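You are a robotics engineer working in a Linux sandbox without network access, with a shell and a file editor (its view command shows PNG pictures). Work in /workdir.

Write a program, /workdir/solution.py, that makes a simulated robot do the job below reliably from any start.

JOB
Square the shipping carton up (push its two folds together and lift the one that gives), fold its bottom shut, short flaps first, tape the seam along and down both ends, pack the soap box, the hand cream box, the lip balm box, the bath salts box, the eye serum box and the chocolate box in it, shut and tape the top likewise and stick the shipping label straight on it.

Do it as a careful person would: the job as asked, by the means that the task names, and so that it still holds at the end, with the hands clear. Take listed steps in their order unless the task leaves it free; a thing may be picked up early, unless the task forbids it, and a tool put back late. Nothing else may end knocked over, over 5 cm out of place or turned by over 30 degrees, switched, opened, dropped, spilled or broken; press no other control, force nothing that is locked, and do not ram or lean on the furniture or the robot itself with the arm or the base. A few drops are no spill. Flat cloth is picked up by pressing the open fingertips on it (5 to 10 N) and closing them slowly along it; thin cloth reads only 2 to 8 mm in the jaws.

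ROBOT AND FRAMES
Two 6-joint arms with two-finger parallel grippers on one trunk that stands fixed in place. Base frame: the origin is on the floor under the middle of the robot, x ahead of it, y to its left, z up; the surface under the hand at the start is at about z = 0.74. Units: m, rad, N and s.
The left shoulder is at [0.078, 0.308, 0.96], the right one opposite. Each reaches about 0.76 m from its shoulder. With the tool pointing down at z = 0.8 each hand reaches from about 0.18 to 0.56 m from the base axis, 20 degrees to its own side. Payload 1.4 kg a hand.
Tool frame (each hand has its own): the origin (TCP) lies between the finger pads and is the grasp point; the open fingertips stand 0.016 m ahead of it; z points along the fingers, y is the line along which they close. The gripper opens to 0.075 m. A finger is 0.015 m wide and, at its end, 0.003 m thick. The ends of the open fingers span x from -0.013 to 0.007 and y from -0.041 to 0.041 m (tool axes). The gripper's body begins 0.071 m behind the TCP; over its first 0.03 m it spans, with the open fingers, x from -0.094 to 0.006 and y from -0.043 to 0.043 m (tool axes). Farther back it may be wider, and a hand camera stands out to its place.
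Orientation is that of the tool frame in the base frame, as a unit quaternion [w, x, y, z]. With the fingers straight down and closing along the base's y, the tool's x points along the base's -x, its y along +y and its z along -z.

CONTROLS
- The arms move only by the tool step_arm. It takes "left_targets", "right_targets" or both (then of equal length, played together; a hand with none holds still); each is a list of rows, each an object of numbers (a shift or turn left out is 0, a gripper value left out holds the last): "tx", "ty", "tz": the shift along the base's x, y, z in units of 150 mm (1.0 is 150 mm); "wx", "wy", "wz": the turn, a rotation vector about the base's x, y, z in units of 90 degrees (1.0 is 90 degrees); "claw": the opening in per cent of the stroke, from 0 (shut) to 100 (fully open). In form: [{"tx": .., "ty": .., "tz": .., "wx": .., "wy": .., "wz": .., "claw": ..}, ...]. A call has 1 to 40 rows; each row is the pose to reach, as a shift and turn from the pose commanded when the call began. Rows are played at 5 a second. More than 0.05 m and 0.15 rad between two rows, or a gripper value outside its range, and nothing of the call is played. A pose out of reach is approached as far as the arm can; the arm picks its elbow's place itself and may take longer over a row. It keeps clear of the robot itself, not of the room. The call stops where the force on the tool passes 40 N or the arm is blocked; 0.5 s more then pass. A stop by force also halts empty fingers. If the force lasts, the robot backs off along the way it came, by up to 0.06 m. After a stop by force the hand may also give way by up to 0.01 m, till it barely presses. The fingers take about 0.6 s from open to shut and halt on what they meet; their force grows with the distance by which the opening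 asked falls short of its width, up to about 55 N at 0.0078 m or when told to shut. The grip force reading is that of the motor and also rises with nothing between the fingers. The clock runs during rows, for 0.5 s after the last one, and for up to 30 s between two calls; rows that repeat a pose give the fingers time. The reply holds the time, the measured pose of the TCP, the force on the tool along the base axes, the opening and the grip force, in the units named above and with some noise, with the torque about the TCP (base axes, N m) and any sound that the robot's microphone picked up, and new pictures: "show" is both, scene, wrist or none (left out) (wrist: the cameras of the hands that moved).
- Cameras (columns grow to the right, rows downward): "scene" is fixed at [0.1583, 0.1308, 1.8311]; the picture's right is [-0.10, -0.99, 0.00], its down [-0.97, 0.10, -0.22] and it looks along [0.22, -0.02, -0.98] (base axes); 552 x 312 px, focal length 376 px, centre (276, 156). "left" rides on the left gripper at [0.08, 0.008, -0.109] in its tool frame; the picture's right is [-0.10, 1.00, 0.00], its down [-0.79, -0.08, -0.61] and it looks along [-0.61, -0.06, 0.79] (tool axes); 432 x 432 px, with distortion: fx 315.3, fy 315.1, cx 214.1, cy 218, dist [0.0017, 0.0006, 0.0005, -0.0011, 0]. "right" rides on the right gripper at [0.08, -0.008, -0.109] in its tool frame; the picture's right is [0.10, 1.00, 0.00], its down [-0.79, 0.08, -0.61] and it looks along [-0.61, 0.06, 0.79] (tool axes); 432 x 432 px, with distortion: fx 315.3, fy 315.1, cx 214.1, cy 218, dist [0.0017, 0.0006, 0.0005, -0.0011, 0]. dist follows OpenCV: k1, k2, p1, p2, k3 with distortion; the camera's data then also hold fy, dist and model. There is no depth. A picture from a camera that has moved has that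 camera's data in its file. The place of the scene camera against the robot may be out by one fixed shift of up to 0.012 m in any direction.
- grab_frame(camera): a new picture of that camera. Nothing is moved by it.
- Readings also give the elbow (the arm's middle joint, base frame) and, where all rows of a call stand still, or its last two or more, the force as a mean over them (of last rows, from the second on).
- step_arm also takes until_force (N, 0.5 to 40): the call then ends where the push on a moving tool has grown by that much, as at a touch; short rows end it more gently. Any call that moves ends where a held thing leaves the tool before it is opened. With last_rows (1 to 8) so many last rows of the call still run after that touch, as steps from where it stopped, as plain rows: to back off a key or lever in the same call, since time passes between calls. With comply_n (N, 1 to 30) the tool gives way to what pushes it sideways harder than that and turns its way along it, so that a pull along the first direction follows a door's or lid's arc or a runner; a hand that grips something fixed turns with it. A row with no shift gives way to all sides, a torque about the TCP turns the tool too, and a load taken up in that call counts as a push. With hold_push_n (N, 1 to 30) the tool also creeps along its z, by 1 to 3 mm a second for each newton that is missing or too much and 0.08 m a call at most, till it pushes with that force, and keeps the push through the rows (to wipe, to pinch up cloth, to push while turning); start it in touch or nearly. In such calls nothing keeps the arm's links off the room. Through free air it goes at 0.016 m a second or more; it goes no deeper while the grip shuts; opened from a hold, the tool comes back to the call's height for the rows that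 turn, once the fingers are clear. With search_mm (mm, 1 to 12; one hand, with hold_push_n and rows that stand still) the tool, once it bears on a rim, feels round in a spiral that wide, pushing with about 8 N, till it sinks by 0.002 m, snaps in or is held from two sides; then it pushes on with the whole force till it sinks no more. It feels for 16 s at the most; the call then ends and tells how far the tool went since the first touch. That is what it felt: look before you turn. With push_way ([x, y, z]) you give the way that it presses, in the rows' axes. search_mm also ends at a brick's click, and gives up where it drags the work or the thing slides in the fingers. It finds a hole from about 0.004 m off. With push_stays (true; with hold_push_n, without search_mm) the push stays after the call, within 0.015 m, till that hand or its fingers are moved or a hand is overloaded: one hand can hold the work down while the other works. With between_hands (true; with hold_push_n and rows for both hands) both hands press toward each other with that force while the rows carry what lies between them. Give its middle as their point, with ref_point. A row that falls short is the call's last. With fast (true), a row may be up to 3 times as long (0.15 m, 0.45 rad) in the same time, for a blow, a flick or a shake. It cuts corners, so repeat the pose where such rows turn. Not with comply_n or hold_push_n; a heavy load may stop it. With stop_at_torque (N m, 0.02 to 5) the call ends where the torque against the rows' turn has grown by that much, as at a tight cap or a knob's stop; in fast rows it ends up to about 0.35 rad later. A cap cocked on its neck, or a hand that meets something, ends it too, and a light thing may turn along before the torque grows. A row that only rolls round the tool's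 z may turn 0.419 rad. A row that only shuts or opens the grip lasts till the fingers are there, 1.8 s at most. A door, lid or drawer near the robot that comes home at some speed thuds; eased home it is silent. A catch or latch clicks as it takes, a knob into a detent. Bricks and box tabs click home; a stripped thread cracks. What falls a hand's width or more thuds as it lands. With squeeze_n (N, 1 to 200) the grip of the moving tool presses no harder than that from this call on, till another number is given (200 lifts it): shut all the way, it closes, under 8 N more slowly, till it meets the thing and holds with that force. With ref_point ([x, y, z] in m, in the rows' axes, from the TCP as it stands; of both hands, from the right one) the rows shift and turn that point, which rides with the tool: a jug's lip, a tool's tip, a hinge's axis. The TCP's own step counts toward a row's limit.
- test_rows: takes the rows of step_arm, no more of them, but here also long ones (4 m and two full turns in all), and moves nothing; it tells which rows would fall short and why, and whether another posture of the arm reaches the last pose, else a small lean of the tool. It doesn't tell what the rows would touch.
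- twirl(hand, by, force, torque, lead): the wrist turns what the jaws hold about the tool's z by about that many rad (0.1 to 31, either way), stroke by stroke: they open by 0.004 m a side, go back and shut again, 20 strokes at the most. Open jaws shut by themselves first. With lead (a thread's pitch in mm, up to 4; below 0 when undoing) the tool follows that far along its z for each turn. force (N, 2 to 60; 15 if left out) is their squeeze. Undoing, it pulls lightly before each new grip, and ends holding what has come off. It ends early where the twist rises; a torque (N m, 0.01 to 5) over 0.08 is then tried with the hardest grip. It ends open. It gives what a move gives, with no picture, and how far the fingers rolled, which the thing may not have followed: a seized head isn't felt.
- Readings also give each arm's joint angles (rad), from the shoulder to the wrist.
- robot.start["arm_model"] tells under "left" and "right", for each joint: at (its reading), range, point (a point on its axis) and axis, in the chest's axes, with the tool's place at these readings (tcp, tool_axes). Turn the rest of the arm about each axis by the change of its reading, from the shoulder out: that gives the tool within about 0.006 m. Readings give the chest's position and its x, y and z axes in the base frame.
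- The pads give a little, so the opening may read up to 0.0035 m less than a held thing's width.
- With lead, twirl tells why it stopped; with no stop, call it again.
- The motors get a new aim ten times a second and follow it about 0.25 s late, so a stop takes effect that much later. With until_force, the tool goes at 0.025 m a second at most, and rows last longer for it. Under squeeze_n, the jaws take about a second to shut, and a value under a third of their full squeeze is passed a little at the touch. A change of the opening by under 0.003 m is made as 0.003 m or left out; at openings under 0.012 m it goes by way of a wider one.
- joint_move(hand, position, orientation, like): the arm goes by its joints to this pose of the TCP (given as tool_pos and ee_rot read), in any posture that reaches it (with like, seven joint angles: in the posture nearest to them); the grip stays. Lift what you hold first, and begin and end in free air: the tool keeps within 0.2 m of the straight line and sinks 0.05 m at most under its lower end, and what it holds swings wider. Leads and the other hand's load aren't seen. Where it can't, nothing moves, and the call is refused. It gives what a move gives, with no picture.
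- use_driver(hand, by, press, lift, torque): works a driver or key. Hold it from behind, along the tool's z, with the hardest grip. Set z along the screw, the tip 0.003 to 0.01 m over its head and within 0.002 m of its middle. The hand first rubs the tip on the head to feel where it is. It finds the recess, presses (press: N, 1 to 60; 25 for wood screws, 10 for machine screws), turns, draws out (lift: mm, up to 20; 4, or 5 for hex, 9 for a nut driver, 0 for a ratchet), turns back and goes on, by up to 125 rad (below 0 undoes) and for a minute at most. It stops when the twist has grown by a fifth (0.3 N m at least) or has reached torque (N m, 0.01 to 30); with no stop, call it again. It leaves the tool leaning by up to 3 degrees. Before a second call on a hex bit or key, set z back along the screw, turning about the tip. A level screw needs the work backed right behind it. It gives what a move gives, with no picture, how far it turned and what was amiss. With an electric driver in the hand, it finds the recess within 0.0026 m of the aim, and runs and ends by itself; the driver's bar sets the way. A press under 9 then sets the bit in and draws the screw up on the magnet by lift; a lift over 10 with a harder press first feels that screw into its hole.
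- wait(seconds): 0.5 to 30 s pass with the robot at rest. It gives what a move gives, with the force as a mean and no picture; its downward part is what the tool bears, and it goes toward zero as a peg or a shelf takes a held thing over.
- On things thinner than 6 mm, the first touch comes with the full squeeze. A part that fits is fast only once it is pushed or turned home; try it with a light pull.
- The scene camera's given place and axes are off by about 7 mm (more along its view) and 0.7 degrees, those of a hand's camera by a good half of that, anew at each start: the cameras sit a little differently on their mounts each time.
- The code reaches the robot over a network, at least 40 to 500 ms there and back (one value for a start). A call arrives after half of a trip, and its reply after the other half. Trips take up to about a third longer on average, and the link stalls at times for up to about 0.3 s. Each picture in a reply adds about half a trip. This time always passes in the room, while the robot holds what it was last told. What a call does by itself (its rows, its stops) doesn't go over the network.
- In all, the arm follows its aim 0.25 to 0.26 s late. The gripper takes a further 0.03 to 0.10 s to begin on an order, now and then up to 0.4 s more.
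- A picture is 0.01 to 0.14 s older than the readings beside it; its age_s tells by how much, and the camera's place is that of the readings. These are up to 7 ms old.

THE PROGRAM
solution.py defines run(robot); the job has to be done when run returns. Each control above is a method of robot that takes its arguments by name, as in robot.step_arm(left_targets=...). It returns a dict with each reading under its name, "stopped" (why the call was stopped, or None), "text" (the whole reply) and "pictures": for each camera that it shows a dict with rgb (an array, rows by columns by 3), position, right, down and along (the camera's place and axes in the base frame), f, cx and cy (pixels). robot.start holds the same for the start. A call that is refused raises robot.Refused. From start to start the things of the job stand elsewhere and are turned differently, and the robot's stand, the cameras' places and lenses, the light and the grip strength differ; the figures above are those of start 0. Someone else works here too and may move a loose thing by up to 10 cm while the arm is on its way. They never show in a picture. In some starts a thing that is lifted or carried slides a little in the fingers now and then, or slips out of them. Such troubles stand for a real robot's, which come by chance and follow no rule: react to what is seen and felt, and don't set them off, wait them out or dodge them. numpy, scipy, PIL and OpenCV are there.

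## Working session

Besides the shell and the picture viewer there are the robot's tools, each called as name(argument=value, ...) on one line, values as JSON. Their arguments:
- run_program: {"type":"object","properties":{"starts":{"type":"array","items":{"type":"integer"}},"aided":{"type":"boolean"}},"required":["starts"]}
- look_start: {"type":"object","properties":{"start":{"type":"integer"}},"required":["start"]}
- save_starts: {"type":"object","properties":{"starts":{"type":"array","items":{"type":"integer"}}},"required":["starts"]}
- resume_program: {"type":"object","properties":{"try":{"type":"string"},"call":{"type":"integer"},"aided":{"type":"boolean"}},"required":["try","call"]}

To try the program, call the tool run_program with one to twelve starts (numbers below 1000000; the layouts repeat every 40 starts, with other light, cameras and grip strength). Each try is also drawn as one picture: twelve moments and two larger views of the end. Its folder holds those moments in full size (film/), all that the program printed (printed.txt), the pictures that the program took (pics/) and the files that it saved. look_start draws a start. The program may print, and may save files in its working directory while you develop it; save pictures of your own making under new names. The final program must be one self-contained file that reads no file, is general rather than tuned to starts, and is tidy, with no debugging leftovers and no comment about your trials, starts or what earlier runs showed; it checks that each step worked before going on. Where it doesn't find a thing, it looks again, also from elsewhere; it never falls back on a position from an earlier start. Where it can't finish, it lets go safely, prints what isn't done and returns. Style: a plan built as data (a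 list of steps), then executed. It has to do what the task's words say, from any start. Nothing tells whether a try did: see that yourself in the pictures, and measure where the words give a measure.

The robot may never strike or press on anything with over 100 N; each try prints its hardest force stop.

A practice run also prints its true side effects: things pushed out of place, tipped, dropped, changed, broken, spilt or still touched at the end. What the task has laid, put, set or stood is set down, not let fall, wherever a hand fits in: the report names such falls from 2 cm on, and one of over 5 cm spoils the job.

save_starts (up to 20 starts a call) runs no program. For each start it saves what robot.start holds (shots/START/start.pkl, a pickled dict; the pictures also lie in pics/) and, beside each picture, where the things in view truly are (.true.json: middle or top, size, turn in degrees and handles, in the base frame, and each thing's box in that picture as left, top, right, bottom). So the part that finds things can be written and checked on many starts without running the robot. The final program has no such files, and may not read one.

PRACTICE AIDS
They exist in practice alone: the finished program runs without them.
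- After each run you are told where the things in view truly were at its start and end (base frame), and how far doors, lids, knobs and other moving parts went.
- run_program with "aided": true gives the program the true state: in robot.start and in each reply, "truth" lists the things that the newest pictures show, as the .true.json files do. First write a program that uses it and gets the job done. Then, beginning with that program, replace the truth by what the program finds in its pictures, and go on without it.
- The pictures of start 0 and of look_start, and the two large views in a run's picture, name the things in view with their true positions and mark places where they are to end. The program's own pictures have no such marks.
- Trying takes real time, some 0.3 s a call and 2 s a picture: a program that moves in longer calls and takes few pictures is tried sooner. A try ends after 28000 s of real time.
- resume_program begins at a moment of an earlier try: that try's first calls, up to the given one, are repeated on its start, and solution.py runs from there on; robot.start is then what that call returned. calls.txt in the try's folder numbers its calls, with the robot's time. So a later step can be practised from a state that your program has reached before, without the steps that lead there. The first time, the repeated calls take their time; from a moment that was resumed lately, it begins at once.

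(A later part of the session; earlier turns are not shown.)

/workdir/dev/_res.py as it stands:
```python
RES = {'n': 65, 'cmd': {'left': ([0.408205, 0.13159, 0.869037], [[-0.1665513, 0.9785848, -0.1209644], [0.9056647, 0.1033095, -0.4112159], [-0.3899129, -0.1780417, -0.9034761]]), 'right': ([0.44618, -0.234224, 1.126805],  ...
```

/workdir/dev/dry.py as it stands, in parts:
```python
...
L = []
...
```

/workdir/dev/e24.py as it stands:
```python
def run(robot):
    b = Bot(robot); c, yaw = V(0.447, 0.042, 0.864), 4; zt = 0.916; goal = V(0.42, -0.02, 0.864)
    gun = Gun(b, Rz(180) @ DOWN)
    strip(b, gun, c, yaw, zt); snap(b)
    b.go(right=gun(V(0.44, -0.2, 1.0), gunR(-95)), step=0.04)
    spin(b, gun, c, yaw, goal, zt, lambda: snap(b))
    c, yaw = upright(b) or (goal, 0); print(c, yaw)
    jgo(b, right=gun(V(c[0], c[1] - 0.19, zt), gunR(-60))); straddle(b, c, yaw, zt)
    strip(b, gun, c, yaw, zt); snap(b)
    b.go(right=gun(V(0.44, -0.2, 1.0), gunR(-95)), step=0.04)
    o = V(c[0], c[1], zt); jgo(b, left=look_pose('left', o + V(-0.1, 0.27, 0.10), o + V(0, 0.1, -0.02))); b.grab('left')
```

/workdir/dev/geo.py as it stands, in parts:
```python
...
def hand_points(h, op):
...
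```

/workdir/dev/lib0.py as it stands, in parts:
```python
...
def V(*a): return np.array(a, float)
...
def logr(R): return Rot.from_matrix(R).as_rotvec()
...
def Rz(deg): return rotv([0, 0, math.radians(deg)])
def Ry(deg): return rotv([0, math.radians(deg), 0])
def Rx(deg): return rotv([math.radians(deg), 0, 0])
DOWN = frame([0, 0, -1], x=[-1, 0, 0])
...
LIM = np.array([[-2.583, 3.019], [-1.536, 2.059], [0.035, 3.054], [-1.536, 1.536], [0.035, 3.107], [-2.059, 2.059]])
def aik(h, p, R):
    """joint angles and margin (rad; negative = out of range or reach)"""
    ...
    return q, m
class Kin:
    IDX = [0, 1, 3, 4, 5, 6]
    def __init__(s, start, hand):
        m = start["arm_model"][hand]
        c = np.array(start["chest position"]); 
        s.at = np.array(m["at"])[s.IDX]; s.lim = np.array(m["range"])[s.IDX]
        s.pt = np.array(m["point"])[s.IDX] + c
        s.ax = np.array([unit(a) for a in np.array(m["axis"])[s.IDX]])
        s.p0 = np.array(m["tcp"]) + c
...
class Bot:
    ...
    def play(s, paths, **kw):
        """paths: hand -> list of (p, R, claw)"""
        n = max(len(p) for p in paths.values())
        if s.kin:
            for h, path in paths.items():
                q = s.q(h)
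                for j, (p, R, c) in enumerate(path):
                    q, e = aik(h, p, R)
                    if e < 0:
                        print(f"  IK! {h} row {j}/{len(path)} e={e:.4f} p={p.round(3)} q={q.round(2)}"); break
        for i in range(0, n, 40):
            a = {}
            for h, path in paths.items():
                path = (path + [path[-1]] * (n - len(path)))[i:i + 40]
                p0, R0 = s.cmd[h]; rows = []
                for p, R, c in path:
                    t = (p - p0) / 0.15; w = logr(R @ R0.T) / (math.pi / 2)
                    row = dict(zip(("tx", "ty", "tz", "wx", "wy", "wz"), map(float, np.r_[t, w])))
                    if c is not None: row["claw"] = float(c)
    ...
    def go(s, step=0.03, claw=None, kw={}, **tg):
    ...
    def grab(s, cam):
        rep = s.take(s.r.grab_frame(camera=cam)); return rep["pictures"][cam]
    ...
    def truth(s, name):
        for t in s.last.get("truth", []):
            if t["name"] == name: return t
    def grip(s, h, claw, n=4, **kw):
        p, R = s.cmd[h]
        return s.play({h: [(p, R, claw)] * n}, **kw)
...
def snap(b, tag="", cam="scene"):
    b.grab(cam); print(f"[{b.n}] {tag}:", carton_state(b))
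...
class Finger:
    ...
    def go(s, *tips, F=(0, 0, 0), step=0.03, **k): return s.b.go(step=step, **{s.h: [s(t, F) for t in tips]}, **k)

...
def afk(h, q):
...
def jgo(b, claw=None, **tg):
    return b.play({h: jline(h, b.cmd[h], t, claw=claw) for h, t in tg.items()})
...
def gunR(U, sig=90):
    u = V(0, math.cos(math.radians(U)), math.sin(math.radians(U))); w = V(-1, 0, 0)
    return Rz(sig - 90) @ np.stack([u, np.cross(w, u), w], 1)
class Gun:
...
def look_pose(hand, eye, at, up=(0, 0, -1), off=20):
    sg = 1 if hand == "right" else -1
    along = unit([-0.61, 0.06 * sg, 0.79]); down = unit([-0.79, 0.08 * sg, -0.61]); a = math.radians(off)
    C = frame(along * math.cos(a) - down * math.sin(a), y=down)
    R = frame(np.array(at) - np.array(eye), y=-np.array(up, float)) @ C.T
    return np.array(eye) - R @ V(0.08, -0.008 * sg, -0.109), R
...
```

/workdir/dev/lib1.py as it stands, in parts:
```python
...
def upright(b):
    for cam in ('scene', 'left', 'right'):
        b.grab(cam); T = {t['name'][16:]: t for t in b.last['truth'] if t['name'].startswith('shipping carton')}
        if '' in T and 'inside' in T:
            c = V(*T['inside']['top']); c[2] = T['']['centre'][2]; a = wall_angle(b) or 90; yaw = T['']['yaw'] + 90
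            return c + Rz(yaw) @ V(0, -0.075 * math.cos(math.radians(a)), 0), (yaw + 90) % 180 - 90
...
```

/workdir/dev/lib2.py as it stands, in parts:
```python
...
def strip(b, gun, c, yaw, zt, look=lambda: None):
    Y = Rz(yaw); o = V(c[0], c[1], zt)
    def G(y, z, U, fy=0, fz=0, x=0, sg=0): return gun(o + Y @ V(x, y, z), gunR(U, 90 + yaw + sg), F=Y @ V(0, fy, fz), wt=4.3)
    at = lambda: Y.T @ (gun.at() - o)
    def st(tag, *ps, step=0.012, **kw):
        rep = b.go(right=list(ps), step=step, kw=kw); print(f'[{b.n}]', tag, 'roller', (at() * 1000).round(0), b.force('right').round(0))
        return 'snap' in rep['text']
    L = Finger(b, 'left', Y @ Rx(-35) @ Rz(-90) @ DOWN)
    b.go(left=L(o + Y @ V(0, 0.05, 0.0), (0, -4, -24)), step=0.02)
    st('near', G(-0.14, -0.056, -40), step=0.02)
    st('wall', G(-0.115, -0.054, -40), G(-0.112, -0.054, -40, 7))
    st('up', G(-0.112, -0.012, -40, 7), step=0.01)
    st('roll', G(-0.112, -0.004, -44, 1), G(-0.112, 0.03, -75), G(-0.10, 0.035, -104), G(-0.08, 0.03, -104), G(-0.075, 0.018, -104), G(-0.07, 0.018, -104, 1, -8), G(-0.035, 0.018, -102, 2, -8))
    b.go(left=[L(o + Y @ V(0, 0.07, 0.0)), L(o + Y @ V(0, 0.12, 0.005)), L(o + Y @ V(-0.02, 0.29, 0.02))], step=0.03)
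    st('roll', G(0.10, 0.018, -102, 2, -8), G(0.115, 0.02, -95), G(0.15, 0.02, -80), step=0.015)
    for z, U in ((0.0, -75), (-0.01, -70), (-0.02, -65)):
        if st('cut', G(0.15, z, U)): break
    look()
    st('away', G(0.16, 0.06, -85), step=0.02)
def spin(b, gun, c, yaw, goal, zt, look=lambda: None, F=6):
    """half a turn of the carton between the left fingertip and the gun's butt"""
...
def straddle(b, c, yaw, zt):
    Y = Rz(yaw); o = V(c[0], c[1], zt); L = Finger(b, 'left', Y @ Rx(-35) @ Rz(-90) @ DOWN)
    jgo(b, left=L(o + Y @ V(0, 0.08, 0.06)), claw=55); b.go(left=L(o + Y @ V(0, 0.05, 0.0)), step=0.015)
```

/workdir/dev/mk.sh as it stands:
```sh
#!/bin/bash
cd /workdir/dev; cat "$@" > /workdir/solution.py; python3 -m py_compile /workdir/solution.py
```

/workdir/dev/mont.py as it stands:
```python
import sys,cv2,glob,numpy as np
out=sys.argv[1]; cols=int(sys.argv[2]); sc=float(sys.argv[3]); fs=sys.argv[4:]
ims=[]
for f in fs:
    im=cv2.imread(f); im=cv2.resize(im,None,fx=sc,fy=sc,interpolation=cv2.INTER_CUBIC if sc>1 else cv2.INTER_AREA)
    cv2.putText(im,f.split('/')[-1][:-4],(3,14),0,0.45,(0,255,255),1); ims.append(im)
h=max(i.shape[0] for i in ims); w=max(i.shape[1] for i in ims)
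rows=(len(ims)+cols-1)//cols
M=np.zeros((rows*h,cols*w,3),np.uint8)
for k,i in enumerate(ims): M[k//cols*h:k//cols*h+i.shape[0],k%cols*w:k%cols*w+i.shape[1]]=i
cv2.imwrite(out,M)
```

```bash
cd /workdir; cat dev/dry.py; cat dev/res.py; python3 -c "
import json
t=json.load(open('shots/13/pics/000_scene.true.json'))
for x in t['things']: print(x)
"; ls shots/13/pics
```

```text
"""dry.py RUN CALL [START]: runs solution.py on an ideal robot, from the state logged at that call"""
import sys, pickle, glob, numpy as np, importlib.util, os, math
sys.path.insert(0,'/workdir/dev'); import geo
os.chdir('/tmp')
spec = importlib.util.spec_from_file_location('sol', '/workdir/solution.py'); S = importlib.util.module_from_spec(spec); spec.loader.exec_module(S)
d = glob.glob(f'/workdir/runs/{int(sys.argv[1]):03d}_*')[0]; n = int(sys.argv[2]); st = int(d.split('start')[1]) % 40
start = pickle.load(open(f'/workdir/shots/{st}/start.pkl', 'rb'))
L = []
with open(d + '/log.pkl', 'rb') as f:
    try:
        while True: L.append(pickle.load(f))
    except EOFError: pass
E = [l for l in L if l['n'] <= n]; later = [l for l in L if l['n'] >= n]
class Fake:
    class Refused(Exception): pass
    def __init__(s):
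        s.start = dict(start); s.rows = 0; s.worst = {h: 9 for h in S.HANDS}
        if E: s.start.update({k: v for k, v in E[-1].items() if k not in ('n', 'cmd')})
        s.state = dict(s.start); s.cmd = dict(E[-1]['cmd']) if E else {h: (np.array(start[h + '_tool_pos']), S.quat_to_R(start[h + '_ee_rot'])) for h in S.HANDS}
        if later and 'truth' in later[0]: s.state['truth'] = later[0]['truth']
    def step_arm(s, **k):
        m = 0; W = {}; rep = ''
        for h in S.HANDS:
            rows = k.get(h + '_targets')
            if not rows: continue
            p0, R0 = s.cmd[h]; pl, Rl = p0, R0; m = len(rows)
            for r in rows:
                p = p0 + 0.15 * np.array([r.get(a, 0) for a in ('tx', 'ty', 'tz')]); R = S.rotv(math.pi / 2 * np.array([r.get(a, 0) for a in ('wx', 'wy', 'wz')])) @ R0
                if np.linalg.norm(p - pl) > 0.05 or np.linalg.norm(S.logr(R @ Rl.T)) > 0.15: print('  STEP TOO LONG', h, p.round(3))
                pl, Rl = p, R; q, mg = S.aik(h, p, R); s.worst[h] = min(s.worst[h], mg)
                if 'claw' in r: s.state[h + '_opening'] = 0.00075 * r['claw']
                P, tip = geo.hand_points(h, s.state[h + '_opening']); W.setdefault(h, []).append(P @ R.T + p)
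            ob = getattr(S, 'OBST', []) + [(np.array([0, 0, 0.24]), np.eye(3), np.array([2, 2, 0.5])), (np.array([0, 0, 0.5]), np.eye(3), np.array([0.18, 0.45, 0.39]))]
            D = np.array([np.min([geo.box_dist(w, *o) for o in ob], 0) for w in W[h]])
            rep += f" {h[0]}: tip {D[:, tip].min() * 1000:.0f}@{D[:, tip].min(1).argmin()} body {D[:, ~tip].min() * 1000:.0f}@{D[:, ~tip].min(1).argmin()}"
            s.cmd[h] = (p, R); s.state[h + '_tool_pos'] = list(p); s.state[h + '_ee_rot'] = S.R_to_quat(R); s.state[h + '_joint angles'] = list(np.insert(q, 2, 0))
        s.state['t'] += 0.2 * m + 0.7
        for h in S.HANDS:
            if h not in W: W[h] = [geo.hand_points(h, s.state[h + '_opening'])[0] @ s.cmd[h][1].T + s.cmd[h][0]] * m
        from scipy.spatial import cKDTree
        hh = [cKDTree(a).query(c)[0].min() for a, c in zip(W['left'], W['right'])]
        if '-c' in sys.argv: print(f'  call {m} rows{rep} hands {min(hh) * 1000:.0f}@{np.argmin(hh)}')
        return dict(s.state, stopped=None, text='t:', pictures={})
    def wait(s, seconds): s.state['t'] += seconds; return dict(s.state, stopped=None, text='t:', pictures={})
    def grab_frame(s, camera): return dict(s.state, stopped=None, text='t:', pictures={camera: start['pictures'][camera]})
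S.DRY = True; S.Bot.log = lambda s: None
if '-q' in sys.argv: S.brief = lambda *a, **k: None; S.snap = lambda *a, **k: None
f = Fake(); S.run(f); print('dry: t', round(f.state['t']), 'worst margin', {h: round(v, 2) for h, v in f.worst.items()})
"""res.py RUN CALL -> dev/_res.py with the commanded poses at that call"""
import sys,pickle,glob,numpy as np
d=glob.glob(f'/workdir/runs/{int(sys.argv[1]):03d}_*')[0]; n=int(sys.argv[2])
L=[]
with open(d+'/log.pkl','rb') as f:
    try:
        while True: L.append(pickle.load(f))
    except EOFError: pass
e=[l for l in L if l['n']<=n][-1]
cmd={h:(np.round(p,6).tolist(),np.round(R,7).tolist()) for h,(p,R) in e['cmd'].items()}
open('/workdir/dev/_res.py','w').write(f"RES = {dict(n=n,cmd=cmd)!r}\n")
print(d,e['n'],e['t'])
{'name': 'shipping carton', 'centre': [0.485, 0.11, 0.742], 'size': [0.22, 0.096, 0.004], 'yaw': -90.0, 'tilt': 0, 'foot_top_z': [0.74, 0.743]}
{'name': 'soap box', 'centre': [0.39, 0.31, 0.754], 'size': [0.052, 0.028, 0.078], 'yaw': -86.0, 'tilt': 90, 'foot_top_z': [0.74, 0.768]}
{'name': 'shipping carton inside', 'top': [0.443, 0.11, 0.818], 'size': [0.208, 0.138], 'yaw': -90.0}
{'name': 'hand cream box', 'centre': [0.39, 0.405, 0.755], 'size': [0.04, 0.03, 0.095], 'yaw': -95.0, 'tilt': 90, 'foot_top_z': [0.74, 0.77]}
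{'name': 'lip balm box', 'centre': [0.512, 0.31, 0.752], 'size': [0.03, 0.024, 0.072], 'yaw': -93.0, 'tilt': 90, 'foot_top_z': [0.74, 0.764], 'box': [265, 104, 282, 115]}
{'name': 'bath salts box', 'centre': [0.512, 0.405, 0.756], 'size': [0.05, 0.032, 0.075], 'yaw': -84.0, 'tilt': 90, 'foot_top_z': [0.74, 0.772], 'box': [260, 86, 277, 103]}
{'name': 'eye serum box', 'centre': [0.634, 0.31, 0.756], 'size': [0.032, 0.032, 0.085], 'yaw': -88.0, 'tilt': 90, 'foot_top_z': [0.74, 0.772], 'box': [289, 96, 310, 110]}
{'name': 'chocolate box', 'centre': [0.634, 0.405, 0.751], 'size': [0.054, 0.022, 0.085], 'yaw': -94.0, 'tilt': 90, 'foot_top_z': [0.74, 0.762], 'box': [282, 83, 303, 97]}
{'name': 'shipping label', 'centre': [0.47, -0.41, 0.815], 'size': [0.076, 0.114, 0.0], 'yaw': -90.0, 'tilt': 0, 'foot_top_z': [0.814, 0.816], 'box': [313, 256, 361, 297]}
{'name': 'shipping carton back bottom flap', 'centre': [0.399, -0.04, 0.751], 'handles': [[0.369, -0.076, 0.751]], 'moves': 'turns', 'axis': [0.0, -1.0, 0.0], 'pivot': [0.437, -0.04, 0.751], 'now': 0.0, 'shut_open': [90.0, 0.0], 'box': [255, 157, 292, 212]}
{'name': 'shipping carton front bottom flap', 'centre': [0.399, 0.11, 0.742], 'handles': [[0.369, 0.146, 0.742]], 'moves': 'turns', 'axis': [0.0, 1.0, 0.0], 'pivot': [0.437, 0.11, 0.742], 'now': 0.0, 'shut_open': [90.0, 0.0], 'box': [247, 139, 273, 178]}
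{'name': 'shipping carton left bottom flap', 'centre': [0.403, 0.145, 0.748], 'handles': [[0.373, 0.121, 0.749]], 'moves': 'turns', 'axis': [0.0, -1.0, 0.03], 'pivot': [0.441, 0.145, 0.748], 'now': 0.0, 'shut_open': [90.0, 0.0], 'box': [248, 130, 274, 161]}
{'name': 'shipping carton back wall', 'centre': [0.485, -0.04, 0.751], 'moves': 'turns', 'axis': [-1.0, 0.0, 0.0], 'pivot': [0.485, -0.15, 0.749], 'now': 178.0, 'shut_open': [90.0, 0.0], 'box': [274, 151, 319, 207]}
{'name': 'shipping carton left wall', 'centre': [0.485, 0.145, 0.748], 'moves': 'turns', 'axis': [-1.0, 0.0, 0.0], 'pivot': [0.485, 0.07, 0.749], 'now': 2.0, 'shut_open': [90.0, 0.0], 'box': [263, 124, 296, 156]}
{'name': 'shipping carton back top flap', 'centre': [0.571, -0.04, 0.751], 'handles': [[0.601, -0.04, 0.751]], 'moves': 'turns', 'axis': [0.0, 1.0, 0.0], 'pivot': [0.533, -0.04, 0.751], 'now': 0.0, 'shut_open': [90.0, 0.0], 'box': [297, 147, 338, 199]}
{'name': 'shipping carton front top flap', 'centre': [0.571, 0.11, 0.742], 'handles': [[0.601, 0.11, 0.742]], 'moves': 'turns', 'axis': [0.0, -1.0, 0.0], 'pivot': [0.533, 0.11, 0.742], 'now': 0.0, 'shut_open': [90.0, 0.0]}
000_left.json
000_left.png
000_left.true.json
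000_right.json
000_right.png
000_right.true.json
000_scene.json
000_scene.png
000_scene.true.json
```

```bash
cd /workdir; cat > dev/lay.py <<'E'
import json,glob,numpy as np,pickle
def things(n):
    T={}
    for f in glob.glob(f'/workdir/shots/{n}/pics/*.true.json'):
        for t in json.load(open(f))['things']: T.setdefault(t['name'],t)
    return T
if __name__=='__main__':
  for n in range(40):
    T=things(n); g=lambda k:(T[k]['centre'][:2]+[T[k]['yaw']]) if k in T else None
    f=lambda v:'      -       ' if v is None else '%5.2f %5.2f %4d'%tuple(v)
    B=np.array([T[k]['centre'][:2] for k in T if k.endswith(' box')])
    print(n,'C',f(g('shipping carton')),'|G',f(g('blue tape gun') or next((g(k) for k in T if 'tape gun' in k),None)),'|L',f(g('shipping label')),'|B',len(B),'x %.2f-%.2f y %.2f-%.2f'%(B[:,0].min(),B[:,0].max(),B[:,1].min(),B[:,1].max()) if len(B) else '')
E
python3 dev/lay.py
```

```text
0 C  0.36  0.17  -75 |G       -        |L  0.45 -0.37  -84 |B 6 x 0.32-0.60 y 0.31-0.52
1 C  0.38  0.09  -80 |G       -        |L  0.31 -0.42  -97 |B 6 x 0.23-0.55 y 0.29-0.41
2 C  0.39  0.05 -116 |G       -        |L  0.42 -0.46  -96 |B 6 x 0.27-0.55 y 0.24-0.38
3 C  0.40  0.05  -84 |G       -        |L  0.41 -0.47  -96 |B 6 x 0.41-0.66 y 0.25-0.45
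4 C       -        |G  0.39 -0.18   -7 |L  0.36 -0.36  -88 |B 6 x 0.26-0.56 y 0.34-0.49
5 C  0.52  0.15  -86 |G  0.51 -0.21   11 |L       -        |B 6 x 0.38-0.67 y 0.31-0.47
6 C  0.54  0.15  -81 |G  0.54 -0.21    6 |L  0.53 -0.37  -89 |B 6 x 0.37-0.67 y 0.33-0.49
7 C  0.48  0.08  -80 |G       -        |L       -        |B 6 x 0.39-0.65 y 0.25-0.40
8 C  0.47  0.23  -83 |G  0.48 -0.11    0 |L  0.41 -0.32  -89 |B 6 x 0.37-0.68 y 0.40-0.55
9 C       -        |G  0.48 -0.22    6 |L  0.53 -0.42  -87 |B 6 x 0.36-0.66 y 0.26-0.44
10 C       -        |G  0.15 -0.35  -60 |L  0.01 -0.53 -139 |B 6 x 0.40-0.70 y -0.09-0.19
11 C  0.40  0.10  -91 |G       -        |L       -        |B 6 x 0.27-0.53 y 0.27-0.40
12 C  0.48  0.23  -75 |G       -        |L  0.56 -0.32  -76 |B 6 x 0.42-0.63 y 0.40-0.59
13 C  0.48  0.11  -90 |G       -        |L  0.47 -0.41  -90 |B 6 x 0.39-0.63 y 0.31-0.41
14 C  0.43  0.16 -123 |G       -        |L  0.35 -0.35  -90 |B 6 x 0.27-0.53 y 0.35-0.53
15 C  0.47  0.00  -87 |G       -        |L  0.38 -0.52  -84 |B 6 x 0.27-0.60 y 0.17-0.38
16 C       -        |G  0.38 -0.22   11 |L  0.39 -0.41  -93 |B 6 x 0.26-0.58 y 0.31-0.45
17 C  0.50 -0.02  -84 |G       -        |L  0.49 -0.52  -91 |B 6 x 0.39-0.64 y 0.17-0.36
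18 C       -        |G  0.47 -0.21    5 |L  0.41 -0.37  -93 |B 6 x 0.32-0.63 y 0.33-0.46
19 C  0.39  0.11  -90 |G       -        |L  0.37 -0.41  -90 |B 6 x 0.29-0.53 y 0.31-0.41
20 C  0.32  0.07  -72 |G       -        |L  0.31 -0.48  -91 |B 6 x 0.28-0.52 y 0.26-0.38
21 C  0.48  0.06  -90 |G       -        |L  0.47 -0.46  -90 |B 6 x 0.39-0.63 y 0.26-0.35
22 C  0.34  0.21  -85 |G       -        |L  0.43 -0.36 -101 |B 6 x 0.30-0.58 y 0.32-0.48
23 C  0.48  0.01  -90 |G       -        |L  0.47 -0.51  -90 |B 6 x 0.39-0.63 y 0.21-0.30
24 C  0.44  0.12 -127 |G  0.39 -0.20   -4 |L       -        |B 6 x 0.27-0.55 y 0.34-0.50
25 C  0.43  0.11 -109 |G       -        |L  0.37 -0.41  -90 |B 6 x 0.29-0.53 y 0.31-0.41
26 C       -        |G  0.40 -0.17   -2 |L  0.32 -0.32  -89 |B 6 x 0.23-0.52 y 0.37-0.56
27 C  0.44  0.06 -103 |G       -        |L  0.38 -0.47  -86 |B 6 x 0.32-0.61 y 0.21-0.40
28 C  0.37  0.25 -105 |G  0.38 -0.14    5 |L       -        |B 6 x 0.28-0.56 y 0.37-0.55
29 C  0.52  0.16  -70 |G       -        |L  0.43 -0.37  -87 |B 6 x 0.38-0.66 y 0.31-0.49
30 C  0.48  0.16  -90 |G       -        |L       -        |B 6 x 0.39-0.63 y 0.36-0.46
31 C  0.49  0.07  -89 |G       -        |L  0.43 -0.46 -102 |B 6 x 0.37-0.65 y 0.23-0.38
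32 C  0.49  0.21  -84 |G  0.54 -0.12   13 |L  0.46 -0.32  -90 |B 6 x 0.36-0.68 y 0.39-0.54
33 C  0.44  0.08 -112 |G       -        |L  0.34 -0.42  -91 |B 6 x 0.32-0.59 y 0.30-0.47
34 C  0.35  0.05  -76 |G       -        |L  0.39 -0.53  -76 |B 6 x 0.28-0.57 y 0.17-0.33
35 C       -        |G  0.34 -0.18    5 |L  0.35 -0.36 -101 |B 6 x 0.21-0.54 y 0.31-0.48
36 C       -        |G       -        |L  0.25 -0.31  -96 |B 6 x 0.25-0.50 y 0.38-0.55
37 C  0.42  0.06 -127 |G       -        |L  0.30 -0.41  -88 |B 6 x 0.26-0.55 y 0.23-0.42
38 C  0.46  0.18  -63 |G  0.50 -0.17    0 |L  0.44 -0.32  -96 |B 6 x 0.38-0.67 y 0.38-0.55
39 C       -        |G       -        |L  0.42 -0.46  -90 |B 6 x 0.34-0.58 y 0.26-0.35
```

```bash
cd /workdir/dev; python3 - <<'E'
s=open('lib0.py').read()
old=s[s.index("        if s.kin:\n            for h, path in paths.items():"):s.index("        for i in range(0, n, 40):")]
new='''        paths = {h: [(*reachable(h, p, R), c) for p, R, c in path] for h, path in paths.items()}
'''
s=s.replace(old,new)
s=s.replace("class Kin:","""def reachable(h, p, R):
    q, m = aik(h, p, R)
    if m > 0.012: return p, R
    q2 = np.clip(q, LIM[:, 0] + 0.012, LIM[:, 1] - 0.012); q2[2] = max(q2[2], 0.50)
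    if q2[2] != q[2]: q2[1] -= (q2[2] - q[2]) * 0.49; q2[3] = np.clip(q2[3] - (q2[2] - q[2]) * 0.51, LIM[3, 0] + 0.012, LIM[3, 1] - 0.012)
    p2, R2 = afk(h, q2); print(f"  clip {h} {p.round(3)} q={q.round(2)} by {np.linalg.norm(p2 - p) * 1000:.0f} mm {np.degrees(np.linalg.norm(logr(R2 @ R.T))):.0f} deg")
    return p2, R2
class Kin:""",1)
open('lib0.py','w').write(s)
s=open('lib2.py').read()
a=s.index("    st('near'"); b=s.index("    b.go(left=[L(o + Y @ V(0, 0.07")
s=s[:a]+'''    st('near', G(-0.14, -0.046, -40), step=0.02)
    st('wall', G(-0.115, -0.044, -40), G(-0.112, -0.043, -40, 7))
    st('up', G(-0.112, 0.004, -40, 7), step=0.008)
    st('over', G(-0.112, 0.012, -44, 1), G(-0.112, 0.032, -75), G(-0.105, 0.035, -104), G(-0.09, 0.03, -104))
    st('roll', G(-0.085, 0.018, -104), G(-0.08, 0.018, -104, 1, -8), G(-0.035, 0.018, -102, 2, -8))
'''+s[b:]
open('lib2.py','w').write(s)
E
sed -i 's/goal = V(0.42, -0.02, 0.864)/goal = V(0.45, 0.02, 0.864)/' e24.py; cat _res.py | cut -c1-60; ./mk.sh _res.py lib0.py lib1.py lib2.py e24.py; python3 dry.py 46 65 -q
```

```text
RES = {'n': 65, 'cmd': {'left': ([0.408205, 0.13159, 0.86903
[67] near roller [  18. -138.   -5.] [ 1.  1. -4.]
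[68] wall roller [-19. -66.  19.] [ 1.  1. -4.]
[69] up roller [-20. -66.  68.] [ 1.  1. -4.]
[70] over roller [ 15. -79.  61.] [ 1.  1. -4.]
[71] roll roller [-11. -24.  -4.] [ 1.  1. -4.]
[73] roll roller [ 11. 168.  65.] [ 1.  1. -4.]
[74] cut roller [ 12. 170.  48.] [ 1.  1. -4.]
[75] cut roller [ 13. 171.  42.] [ 1.  1. -4.]
[76] cut roller [ 14. 172.  36.] [ 1.  1. -4.]
[77] away roller [  9. 174. 101.] [ 1.  1. -4.]
  clip right [ 0.372 -0.137  0.931] q=[ 0.69  0.71  1.19  1.54  1.85 -0.65] by 3 mm 1 deg
[0.44718258 0.03938891 0.864     ] 4.0
[90] near roller [  18. -138.   -5.] [ 1.  1. -4.]
[91] wall roller [-19. -66.  18.] [ 1.  1. -4.]
[92] up roller [-21. -66.  68.] [ 1.  1. -4.]
[93] over roller [ 15. -79.  62.] [ 1.  1. -4.]
[94] roll roller [-11. -24.  -4.] [ 1.  1. -4.]
[96] roll roller [ 11. 168.  65.] [ 1.  1. -4.]
[97] cut roller [ 13. 170.  48.] [ 1.  1. -4.]
[98] cut roller [ 13. 171.  42.] [ 1.  1. -4.]
[99] cut roller [ 14. 172.  36.] [ 1.  1. -4.]
[100] away roller [  9. 174. 101.] [ 1.  1. -4.]
dry: t 243 worst margin {'left': 0.04, 'right': np.float64(0.01)}
```

```bash
cd /workdir/dev; cat >> lib2.py <<'E'
def park(b, gun, c1=V(0.36, -0.22, 0.769), yaw=-42):
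    O = V(0, 0, 0); up = V(0, 0, 1); G1 = Rz(yaw)
    b.go(right=gun(V(0.44, -0.2, 1.0), gunR(-95)), step=0.04)
    jgo(b, right=gun(c1 + 0.22 * up, G1, O)); b.go(right=gun(c1 + 0.02 * up, G1, O), step=0.03)
    b.go(right=[gun(c1 + 0.002 * up, G1, O), gun(c1, G1, O, wt=0)], step=0.006); b.grip('right', 70)
    b.go(right=(b.cmd['right'][0] + 0.12 * up, None))
E
cat > e24.py <<'E'
def run(robot):
    b = Bot(robot); c, yaw = V(0.447, 0.042, 0.864), 4; zt = 0.916; goal = V(0.45, 0.02, 0.864)
    gun = Gun(b, Rz(180) @ DOWN)
    strip(b, gun, c, yaw, zt); snap(b)
    b.go(right=gun(V(0.44, -0.2, 1.0), gunR(-95)), step=0.04)
    spin(b, gun, c, yaw, goal, zt, lambda: snap(b))
    c, yaw = upright(b) or (goal, 0); print(c, yaw)
    jgo(b, right=gun(V(c[0], c[1] - 0.19, zt), gunR(-60))); straddle(b, c, yaw, zt)
    strip(b, gun, c, yaw, zt); snap(b)
    park(b, gun); snap(b); print(b.truth('blue tape gun'))
    o = V(c[0], c[1], zt); jgo(b, left=look_pose('left', o + V(-0.1, 0.27, 0.10), o + V(0, 0.1, -0.02)), right=look_pose('right', o + V(-0.1, -0.27, 0.10), o + V(0, -0.1, -0.02))); b.grab('left'); b.grab('right')
E
./mk.sh _res.py lib0.py lib1.py lib2.py e24.py; python3 dry.py 46 65 -q | grep -v roller
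```

```text
  clip right [ 0.372 -0.137  0.931] q=[ 0.69  0.71  1.19  1.54  1.85 -0.65] by 3 mm 1 deg
[0.44718258 0.03938891 0.864     ] 4.0
{'name': 'blue tape gun', 'centre': [0.443, -0.257, 1.018], 'size': [0.307, 0.125, 0.058], 'yaw': -104.0, 'tilt': 88, 'foot_top_z': [0.856, 1.18], 'handles': [[0.447, -0.226, 1.108]]}
dry: t 258 worst margin {'left': 0.04, 'right': np.float64(0.01)}
```

resume_program(try="046_start13", call=65, aided=true)

```text
start 13: the program ran to its end; ended at 250 s after 46 calls; force stops 0; side effects: none; picture: runs/057_start13/film.png
truly, at the start (base frame, m): shipping carton middle [0.485, 0.11, 0.742], turned -90.0 degrees; soap box middle [0.39, 0.31, 0.754], turned -86.0 degrees; shipping carton inside top [0.443, 0.11, 0.818], turned -90.0 degrees; hand cream box middle [0.39, 0.405, 0.755], turned -95.0 degrees; lip balm box middle [0.512, 0.31, 0.752], turned -93.0 degrees; bath salts box middle [0.512, 0.405, 0.756], turned -84.0 degrees; eye serum box middle [0.634, 0.31, 0.756], turned -88.0 degrees; chocolate box middle [0.634, 0.405, 0.751], turned -94.0 degrees; shipping label middle [0.47, -0.41, 0.815], turned -90.0 degrees; shipping carton back bottom flap middle [0.399, -0.04, 0.751], turned to 0.0 degrees (shut 90.0, open 0.0); shipping carton front bottom flap middle [0.399, 0.11, 0.742], turned to 0.0 degrees (shut 90.0, open 0.0); shipping carton left bottom flap middle [0.403, 0.145, 0.748], turned to 0.0 degrees (shut 90.0, open 0.0); shipping carton back wall middle [0.485, -0.04, 0.751], turned to 178.0 degrees (shut 90.0, open 0.0); shipping carton left wall middle [0.485, 0.145, 0.748], turned to 2.0 degrees (shut 90.0, open 0.0); shipping carton back top flap middle [0.571,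 -0.04, 0.751], turned to 0.0 degrees (shut 90.0, open 0.0); shipping carton front top flap middle [0.571, 0.11, 0.742], turned to 0.0 degrees (shut 90.0, open 0.0)
truly, at the end (base frame, m): shipping carton middle [0.522, 0.02, 0.864], turned 85.0 degrees; soap box middle [0.39, 0.31, 0.754], turned -86.0 degrees; shipping carton inside top [0.445, 0.026, 0.906], turned 85.0 degrees; hand cream box middle [0.39, 0.405, 0.755], turned -95.0 degrees; lip balm box middle [0.512, 0.31, 0.752], turned -93.0 degrees; bath salts box middle [0.512, 0.405, 0.756], turned -84.0 degrees; eye serum box middle [0.634, 0.31, 0.756], turned -88.0 degrees; chocolate box middle [0.634, 0.405, 0.751], turned -94.0 degrees; shipping label middle [0.47, -0.41, 0.815], turned -90.0 degrees; shipping carton right bottom flap middle [0.45, 0.102, 0.908], turned to 90.0 degrees (shut 90.0, open 0.0); shipping carton left bottom flap middle [0.441, -0.045, 0.908], turned to 90.0 degrees (shut 90.0, open 0.0); shipping carton left wall middle [0.436, -0.083, 0.864], turned to 88.0 degrees (shut 90.0, open 0.0); shipping carton right wall middle [0.454, 0.14, 0.864], turned to 88.0 degrees (shut 90.0, open 0.0); shipping carton back bottom flap middle [0.407, 0.034, 0.912], turned to 90.3 degrees (shut 90.0, open 0.0); shipping carton front bottom flap middle [0.484, 0.023, 0.912], turned to 90.3 degrees (shut 90.0, open 0.0); shipping carton back wall middle [0.369, 0.037, 0.864], turned to 92.0 degrees (shut 90.0, open 0.0)
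truly, parts that move: shipping carton back bottom flap turns from 90 (shut) to 0 (open) degrees: 0 at the start, 0 to 90.3 on the way, 90.3 at the end; shipping carton front bottom flap turns from 90 (shut) to 0 (open) degrees: 0 at the start, 0 to 90.3 on the way, 90.3 at the end; shipping carton left bottom flap turns from 90 (shut) to 0 (open) degrees: 0 at the start, 0 to 90.1 on the way, 90 at the end; shipping carton back wall turns from 90 (shut) to 0 (open) degrees: 178 at the start, 92 to 178 on the way, 92 at the end; shipping carton left wall turns from 90 (shut) to 0 (open) degrees: 2 at the start, 2 to 88 on the way, 88 at the end; shipping carton back top flap turns from 90 (shut) to 0 (open) degrees: 0 at the start, 0 to 0.5 on the way, 0.5 at the end; shipping carton front top flap turns from 90 (shut) to 0 (open) degrees: 0 at the start, 0 to 1.1 on the way, 1.1 at the end; shipping carton right bottom flap turns from 90 (shut) to 0 (open) degrees: 90 at the start, 89.9 to 90 on the way, 90 at the end
[67] near roller [   1. -141.  -43.] [-2.  1. -2.]
[68] wall roller [   0. -113.  -40.] [ 2. -8. -6.]
  [69] NOTE ['heard: rip']
[69] up roller [  -2. -113.   -3.] [ 0. -7. -6.]
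[70] over roller [  1. -89.  30.] [-1. -2. -6.]
  [71] NOTE ['heard: rip, rip']
[71] roll roller [ -1. -27.  15.] [-2. -4.  2.]
  [73] NOTE ['heard: rip, rip']
[73] roll roller [  1. 154.  17.] [-1. -2. -5.]
  [74] NOTE ['heard: snap']
[74] cut roller [  5. 160.  14.] [ 1.  1. -2.]
[75] away roller [  2. 165.  68.] [-2. -4. -6.]
[76] : C[0.371, 0.039, 0.864] yaw -86.0 tilt 90 Bb=90.3 Bw=92 Fb=90.3 Ft=0.4 Lb=90 Lw=88 Rb=90
[81] : C[0.393, -0.025, 0.864] yaw -49.0 tilt 90 Bb=90.3 Fb=90.3 Lb=90 Lw=88 Rb=90 Rt=-1.2 Rw=88
  clip right [ 0.372 -0.137  0.931] q=[ 0.69  0.71  1.19  1.54  1.85 -0.65] by 3 mm 1 deg
[83] : C[0.491, -0.041, 0.864] yaw 32.0 tilt 90 Bb=90.2 Bw=92 Fb=90.3 Ft=1.1 Lb=90 Lt=0 Lw=88 Rb=90 Rw=88
[85] : C[0.521, 0.017, 0.864] yaw 85.0 tilt 90 Bb=90.2 Bw=92 Fb=90.2 Lb=89.9 Lw=88 Rb=89.9 Rw=88
[0.44522813 0.0256075  0.864     ] -5.0
[92] near roller [   1. -140.  -42.] [-0. -0. -2.]
[93] wall roller [  -1. -111.  -40.] [-4. -8. -4.]
  [94] NOTE ['heard: rip']
[94] up roller [  -6. -111.   -3.] [-1. -7. -6.]
[95] over roller [  1. -88.  30.] [-2. -3. -6.]
  [96] NOTE ['heard: rip, rip']
[96] roll roller [ -3. -28.  14.] [-2. -3.  3.]
  bias IK left [0.451 0.325 0.949] [-0.21  0.6   1.2   1.55  0.99 -1.93] -0.01
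  clip left [0.451 0.325 0.949] q=[-0.21  0.6   1.2   1.55  0.99 -1.93] by 6 mm 2 deg
  [98] NOTE ['heard: rip, rip']
[98] roll roller [ -1. 152.  18.] [ 1.  4. -3.]
  [99] NOTE ['heard: snap']
[99] cut roller [  3. 158.  14.] [ 1.  2. -2.]
[100] away roller [  1. 165.  67.] [-3. -6. -6.]
[101] : C[0.522, 0.02, 0.864] yaw 85.0 tilt 90 Bb=90.3 Bw=92 Fb=90.3 Lb=90 Rb=90 Rw=88
[108] : C[0.522, 0.02, 0.864] yaw 85.0 tilt 90 Bw=92 Lb=90 Lt=0 Lw=88 Rb=90 Rw=88
{'name': 'blue tape gun', 'centre': [0.345, -0.216, 0.769], 'size': [0.307, 0.125, 0.058], 'yaw': -39.0, 'tilt': 0, 'foot_top_z': [0.74, 0.798], 'handles': [[0.261, -0.171, 0.769]]}
```

```bash
cd /workdir; ls runs/057_start13/pics | tail -8; P=runs/057_start13/pics; python3 dev/mont.py /tmp/m.png 2 1.5 $(ls $P/*_left.png | tail -1) $(ls $P/*_right.png | tail -1)
```

```text
132_scene.json
132_scene.png
140_scene.json
140_scene.png
142_left.json
142_left.png
143_right.json
143_right.png
```

View /tmp/m.png

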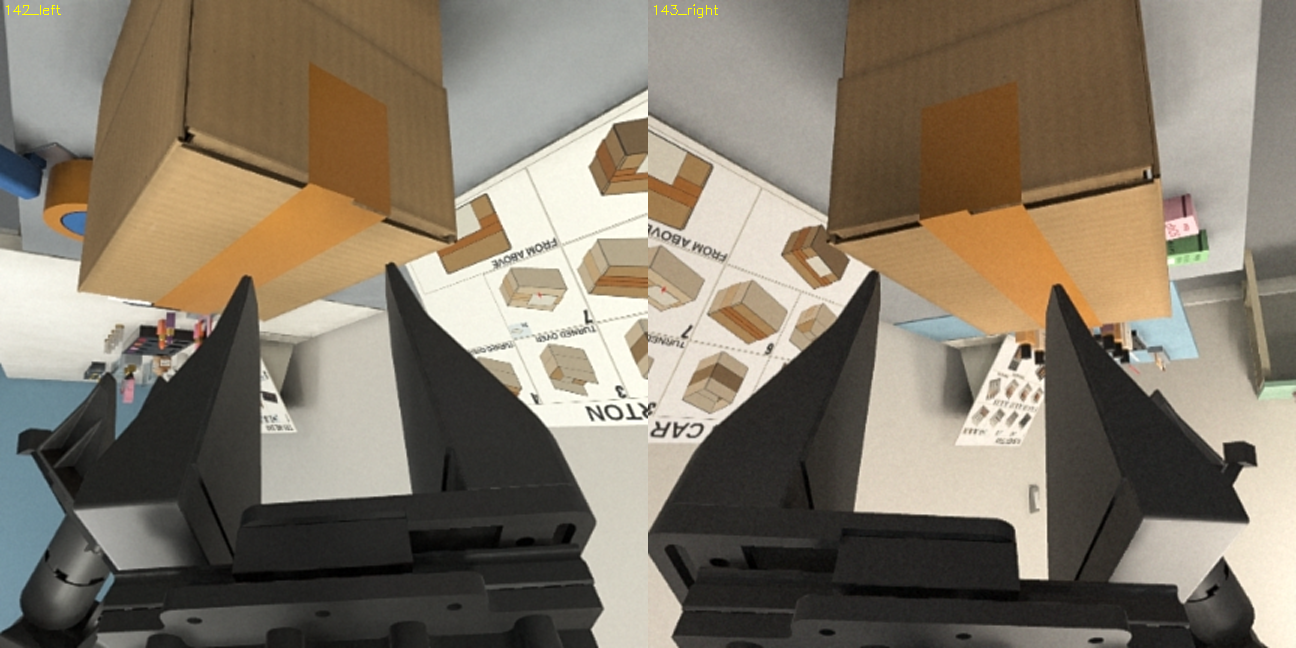

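```bash
cd /workdir/dev; cat geo.py; cat > /tmp/fl.py <<'E'
import sys; sys.path.insert(0,'/workdir/dev')
exec(open('/workdir/dev/lib0.py').read()); import geo
P,tip=geo.hand_points('left',0.06)
for c in (V(0.42,0.02,0.90),V(0.42,0.02,0.845),V(0.42,0.02,0.811)):
  print(c)
  print('     '+''.join('%4d'%t for t in range(-180,181,15)))
  for lam in range(-40,41,10):
    s=''
    for th in range(-180,181,15):
        R=Ry(-th)@Rx(-(90-lam))@Rz(90)@DOWN
        p=c+V(0,0.1135,0)-R@V(0,0,0.016)
        q,m=aik('left',p,R); W=P@R.T+p
        s+='%4d'%(min(99,(W[:,2].min()-0.74)*1000)) if m>0.08 else '   .'
    print('%4d '%lam+s)
E
python3 /tmp/fl.py
```

```text
import numpy as np
def hand_points(h, op):
    P = []; tip = []
    for z in np.linspace(0.016, -0.071, 12):
        d = 0.016 - z; t = 0.003 + d * 0.23
        for x in np.linspace(0.007, -0.008 - d, 2 + int(d / 0.015)):
            for y in (op / 2, min(op / 2 + t, max(0.043, op / 2 + 0.005))):
                for s in (1, -1): P.append((x, s * y, z)); tip.append(d < 0.02)
    for z in np.linspace(-0.071, -0.10, 3):
        for x in np.linspace(-0.094, 0.006, 6):
            for y in np.linspace(-0.043, 0.043, 5): P.append((x, y, z)); tip.append(False)
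    for z in np.linspace(-0.10, -0.2, 6):
        for a in np.linspace(0, 6.28, 10): P.append((-0.044 + 0.036 * np.cos(a), 0.036 * np.sin(a), z)); tip.append(False)
    for x in np.linspace(0.0, 0.10, 7):
        for y in (-0.02, 0.02):
            for z in (-0.105, -0.135): P.append((x, y, z)); tip.append(False)
    return np.array(P), np.array(tip)
def box_dist(P, c, R, half):
    d = np.abs((P - c) @ R) - half
    return np.linalg.norm(np.maximum(d, 0), axis=1) + np.minimum(d.max(1), 0)
[0.42 0.02 0.9 ]
     -180-165-150-135-120-105 -90 -75 -60 -45 -30 -15   0  15  30  45  60  75  90 105 120 135 150 165 180
 -40   99  99  99  99  99   .   .   .   .   .   .   .   .   .   .   .   .   .   .   .   .   .   .  99  99
 -30   99  99  99  99  99   .   .   .   .   .   .   .   .   .   .   .   .   .   .   .   .   .   .  99  99
 -20   99  99  99  99  99  99   .   .   .   .   .   .   .   .   .   .   .   .   .   .   .   .  99  99  99
 -10   82  79  82  91  99  99   .   .   .   .   .   .   .   .   .   .   .   .   .   .   .   .  82  79  82
   0    .   .   .   .   .   .   .   .   .   .   .   .   .   .   .   .   .   .   .   .   .   .   .   .   .
  10    .   .   .   .   .   .   .   .   .   .  70  73  81  73  70  74  83  98   .   .   .   .   .   .   .
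  20    .   .   .   .   .   .   .   .   .   .  86  91  99  91  86  87  93  99   .   .   .   .   .   .   .
  30    .   .   .   .   .   .   .   .   .   .  99  99  99  99  99  99  99  99   .   .   .   .   .   .   .
  40    .   .   .   .   .   .   .   .   .   .  99  99  99  99  99  99  99  99   .   .   .   .   .   .   .
[0.42  0.02  0.845]
     -180-165-150-135-120-105 -90 -75 -60 -45 -30 -15   0  15  30  45  60  75  90 105 120 135 150 165 180
 -40   99  91  83  77  73   .   .   .   .   .   .   .   .   .   .   .   .   .   .   .   .   .  83  91  99
 -30   78  74  72  72  73   .   .   .   .   .   .   .   .   .   .   .   .   .   .   .   .   .  72  74  78
 -20   52  49  49  53  61   .   .   .   .   .   .   .   .   .   .   .   .   .   .   .   .   .  49  49  52
 -10   27  24  27  36  48   .   .   .   .   .   .   .   .   .   .   .   .   .   .   .   .   .  27  24  27
   0    .   .   .   .   .   .   .   .   .   .   .   .   .   .   .   .   .   .   .   .   .   .   .   .   .
  10    .   .   .   .   .   .   .   .   .  19  15  18  26  18  15  19  28  43   .   .   .   .   .   .   .
  20    .   .   .   .   .   .   .   .   .  32  31  36  45  36  31  32  38  48   .   .   .   .   .   .   .
  30    .   .   .   .   .   .   .   .   .   .  49  56  66  56  49  47  48   .   .   .   .   .   .   .   .
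  40    .   .   .   .   .   .   .   .   .   .  68  77  88  77  68  62  59   .   .   .   .   .   .   .   .
[0.42  0.02  0.811]
     -180-165-150-135-120-105 -90 -75 -60 -45 -30 -15   0  15  30  45  60  75  90 105 120 135 150 165 180
 -40   65  57  49  43  39   .   .   .   .   .   .   .   .   .   .   .   .   .   .   .   .   .  49  57  65
 -30   44  40  38  38  39   .   .   .   .   .   .   .   .   .   .   .   .   .   .   .   .   .  38  40  44
 -20   18  15  15  19  27   .   .   .   .   .   .   .   .   .   .   .   .   .   .   .   .   .  15  15  18
 -10   -6  -9  -6   2  14   .   .   .   .   .   .   .   .   .   .   .   .   .   .   .   .   .  -6  -9  -6
   0    .   .   .   .   .   .   .   .   .   .   .   .   .   .   .   .   .   .   .   .   .   .   .   .   .
  10    .   .   .   .   .   .   .   .   . -14 -18 -15  -7 -15 -18 -14  -5   9   .   .   .   .   .   .   .
  20    .   .   .   .   .   .   .   .   .  -1  -2   2  11   2  -2  -1   4  14   .   .   .   .   .   .   .
  30    .   .   .   .   .   .   .   .   .  13  15  22  32  22  15  13  14   .   .   .   .   .   .   .   .
  40    .   .   .   .   .   .   .   .   .   .  34  43  54  43  34  28  25   .   .   .   .   .   .   .   .
```

```bash
cd /workdir/dev; cat > /tmp/fl.py <<'E'
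import sys; sys.path.insert(0,'/workdir/dev')
exec(open('/workdir/dev/lib0.py').read()); import geo
P,tip=geo.hand_points('left',0.06)
for psi in (15,30):
 for c in (V(0.44,0.02,0.90),):
  print(c,psi)
  print('     '+''.join('%4d'%t for t in range(0,361,15)))
  for lam in range(-40,41,10):
    s=''
    for th in range(0,361,15):
        R=Rz(psi)@Ry(-th)@Rx(-(90-lam))@Rz(90)@DOWN
        p=c+Rz(psi)@V(0,0.1135,0)-R@V(0,0,0.016)
        q,m=aik('left',p,R); W=P@R.T+p
        s+='%4d'%(m*100) if m>0.0 else '   .'
    print('%4d '%lam+s)
E
python3 /tmp/fl.py
```

```text
[0.44 0.02 0.9 ] 15
        0  15  30  45  60  75  90 105 120 135 150 165 180 195 210 225 240 255 270 285 300 315 330 345 360
 -40    .   .   .   .   .   .   .   .   .  12  48  65  77  75  54  35  19   .   .   .   .   .   .   .   .
 -30    .   .   .   .   .   .   .   .   .  33  41  50  60  66  47  30  17   .   .   .   .   .   .   .   .
 -20    .   .   .   .   .   .   .   .  14  20  28  35  43  51  42  29  20   .   .   .   .   .   .   .   .
 -10    .   .   .   .   .   .   1   3   8  13  18  23  29  34  39  32   6   .   .   .   .   .   .   .   .
   0    .   .   .   .   .   .   .   1   3   4   5   3   1   .   .   .   .   .   .   .   .   .   .   .   .
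  10    .   .   .   3  14   0   .   .   .   .   .   .   .   .   .   .   .   .   .   .   .   .   .   .   .
  20    .   .   5  15  24   .   .   .   .   .   .   .   .   .   .   .   .   .   .  10   .   .   .   .   .
  30    1   5  11  19  28   .   .   .   .   .   .   .   .   .   .   .   .   .   .   .  16   7   1   0   1
  40    5   7  11  18  26   .   .   .   .   .   .   .   .   .   .   .   .   .   .   .   .  15   9   6   5
[0.44 0.02 0.9 ] 30
        0  15  30  45  60  75  90 105 120 135 150 165 180 195 210 225 240 255 270 285 300 315 330 345 360
 -40    .   .   .   .   .   .   .  10  29  44  60  78  71  57  43  29  18   .   .   .   .   .   .   .   .
 -30    .   .   .   .   .   .   .   9  23  37  52  67  54  42  30  18   9   .   .   .   .   .   .   .   .
 -20    .   .   .   .   .   .   .  16  24  35  47  48  39  29  19  11   2   .   .   .   .   .   .   .   .
 -10    .   .   .   .   .   .   .   7  27  40  39  33  27  20  14   1   .   .   .   .   .   .   .   .   .
   0    .   .   .   .   .   .   .   .   .   .   .   .   .   .   .   .   .   .   .   .   .   .   .   .   .
  10    .   .   .   .   .   .   .   .   .   .   .   .   .   .   .   .   .   .   .   .   .   .   .   .   .
  20    .   .   .   .   .   .   .   .   .   .   .   .   .   .   .   .   .   .   .   .   .   .   .   .   .
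  30    .   .   .   .   .   .   .   .   .   .   .   .   .   .   .   .   .   .   .   .   .   .   .   .   .
  40    .   .   .   .   6   .   .   .   .   .   .   .   .   .   .   .   .   .   .   .   .   .   .   .   .
```

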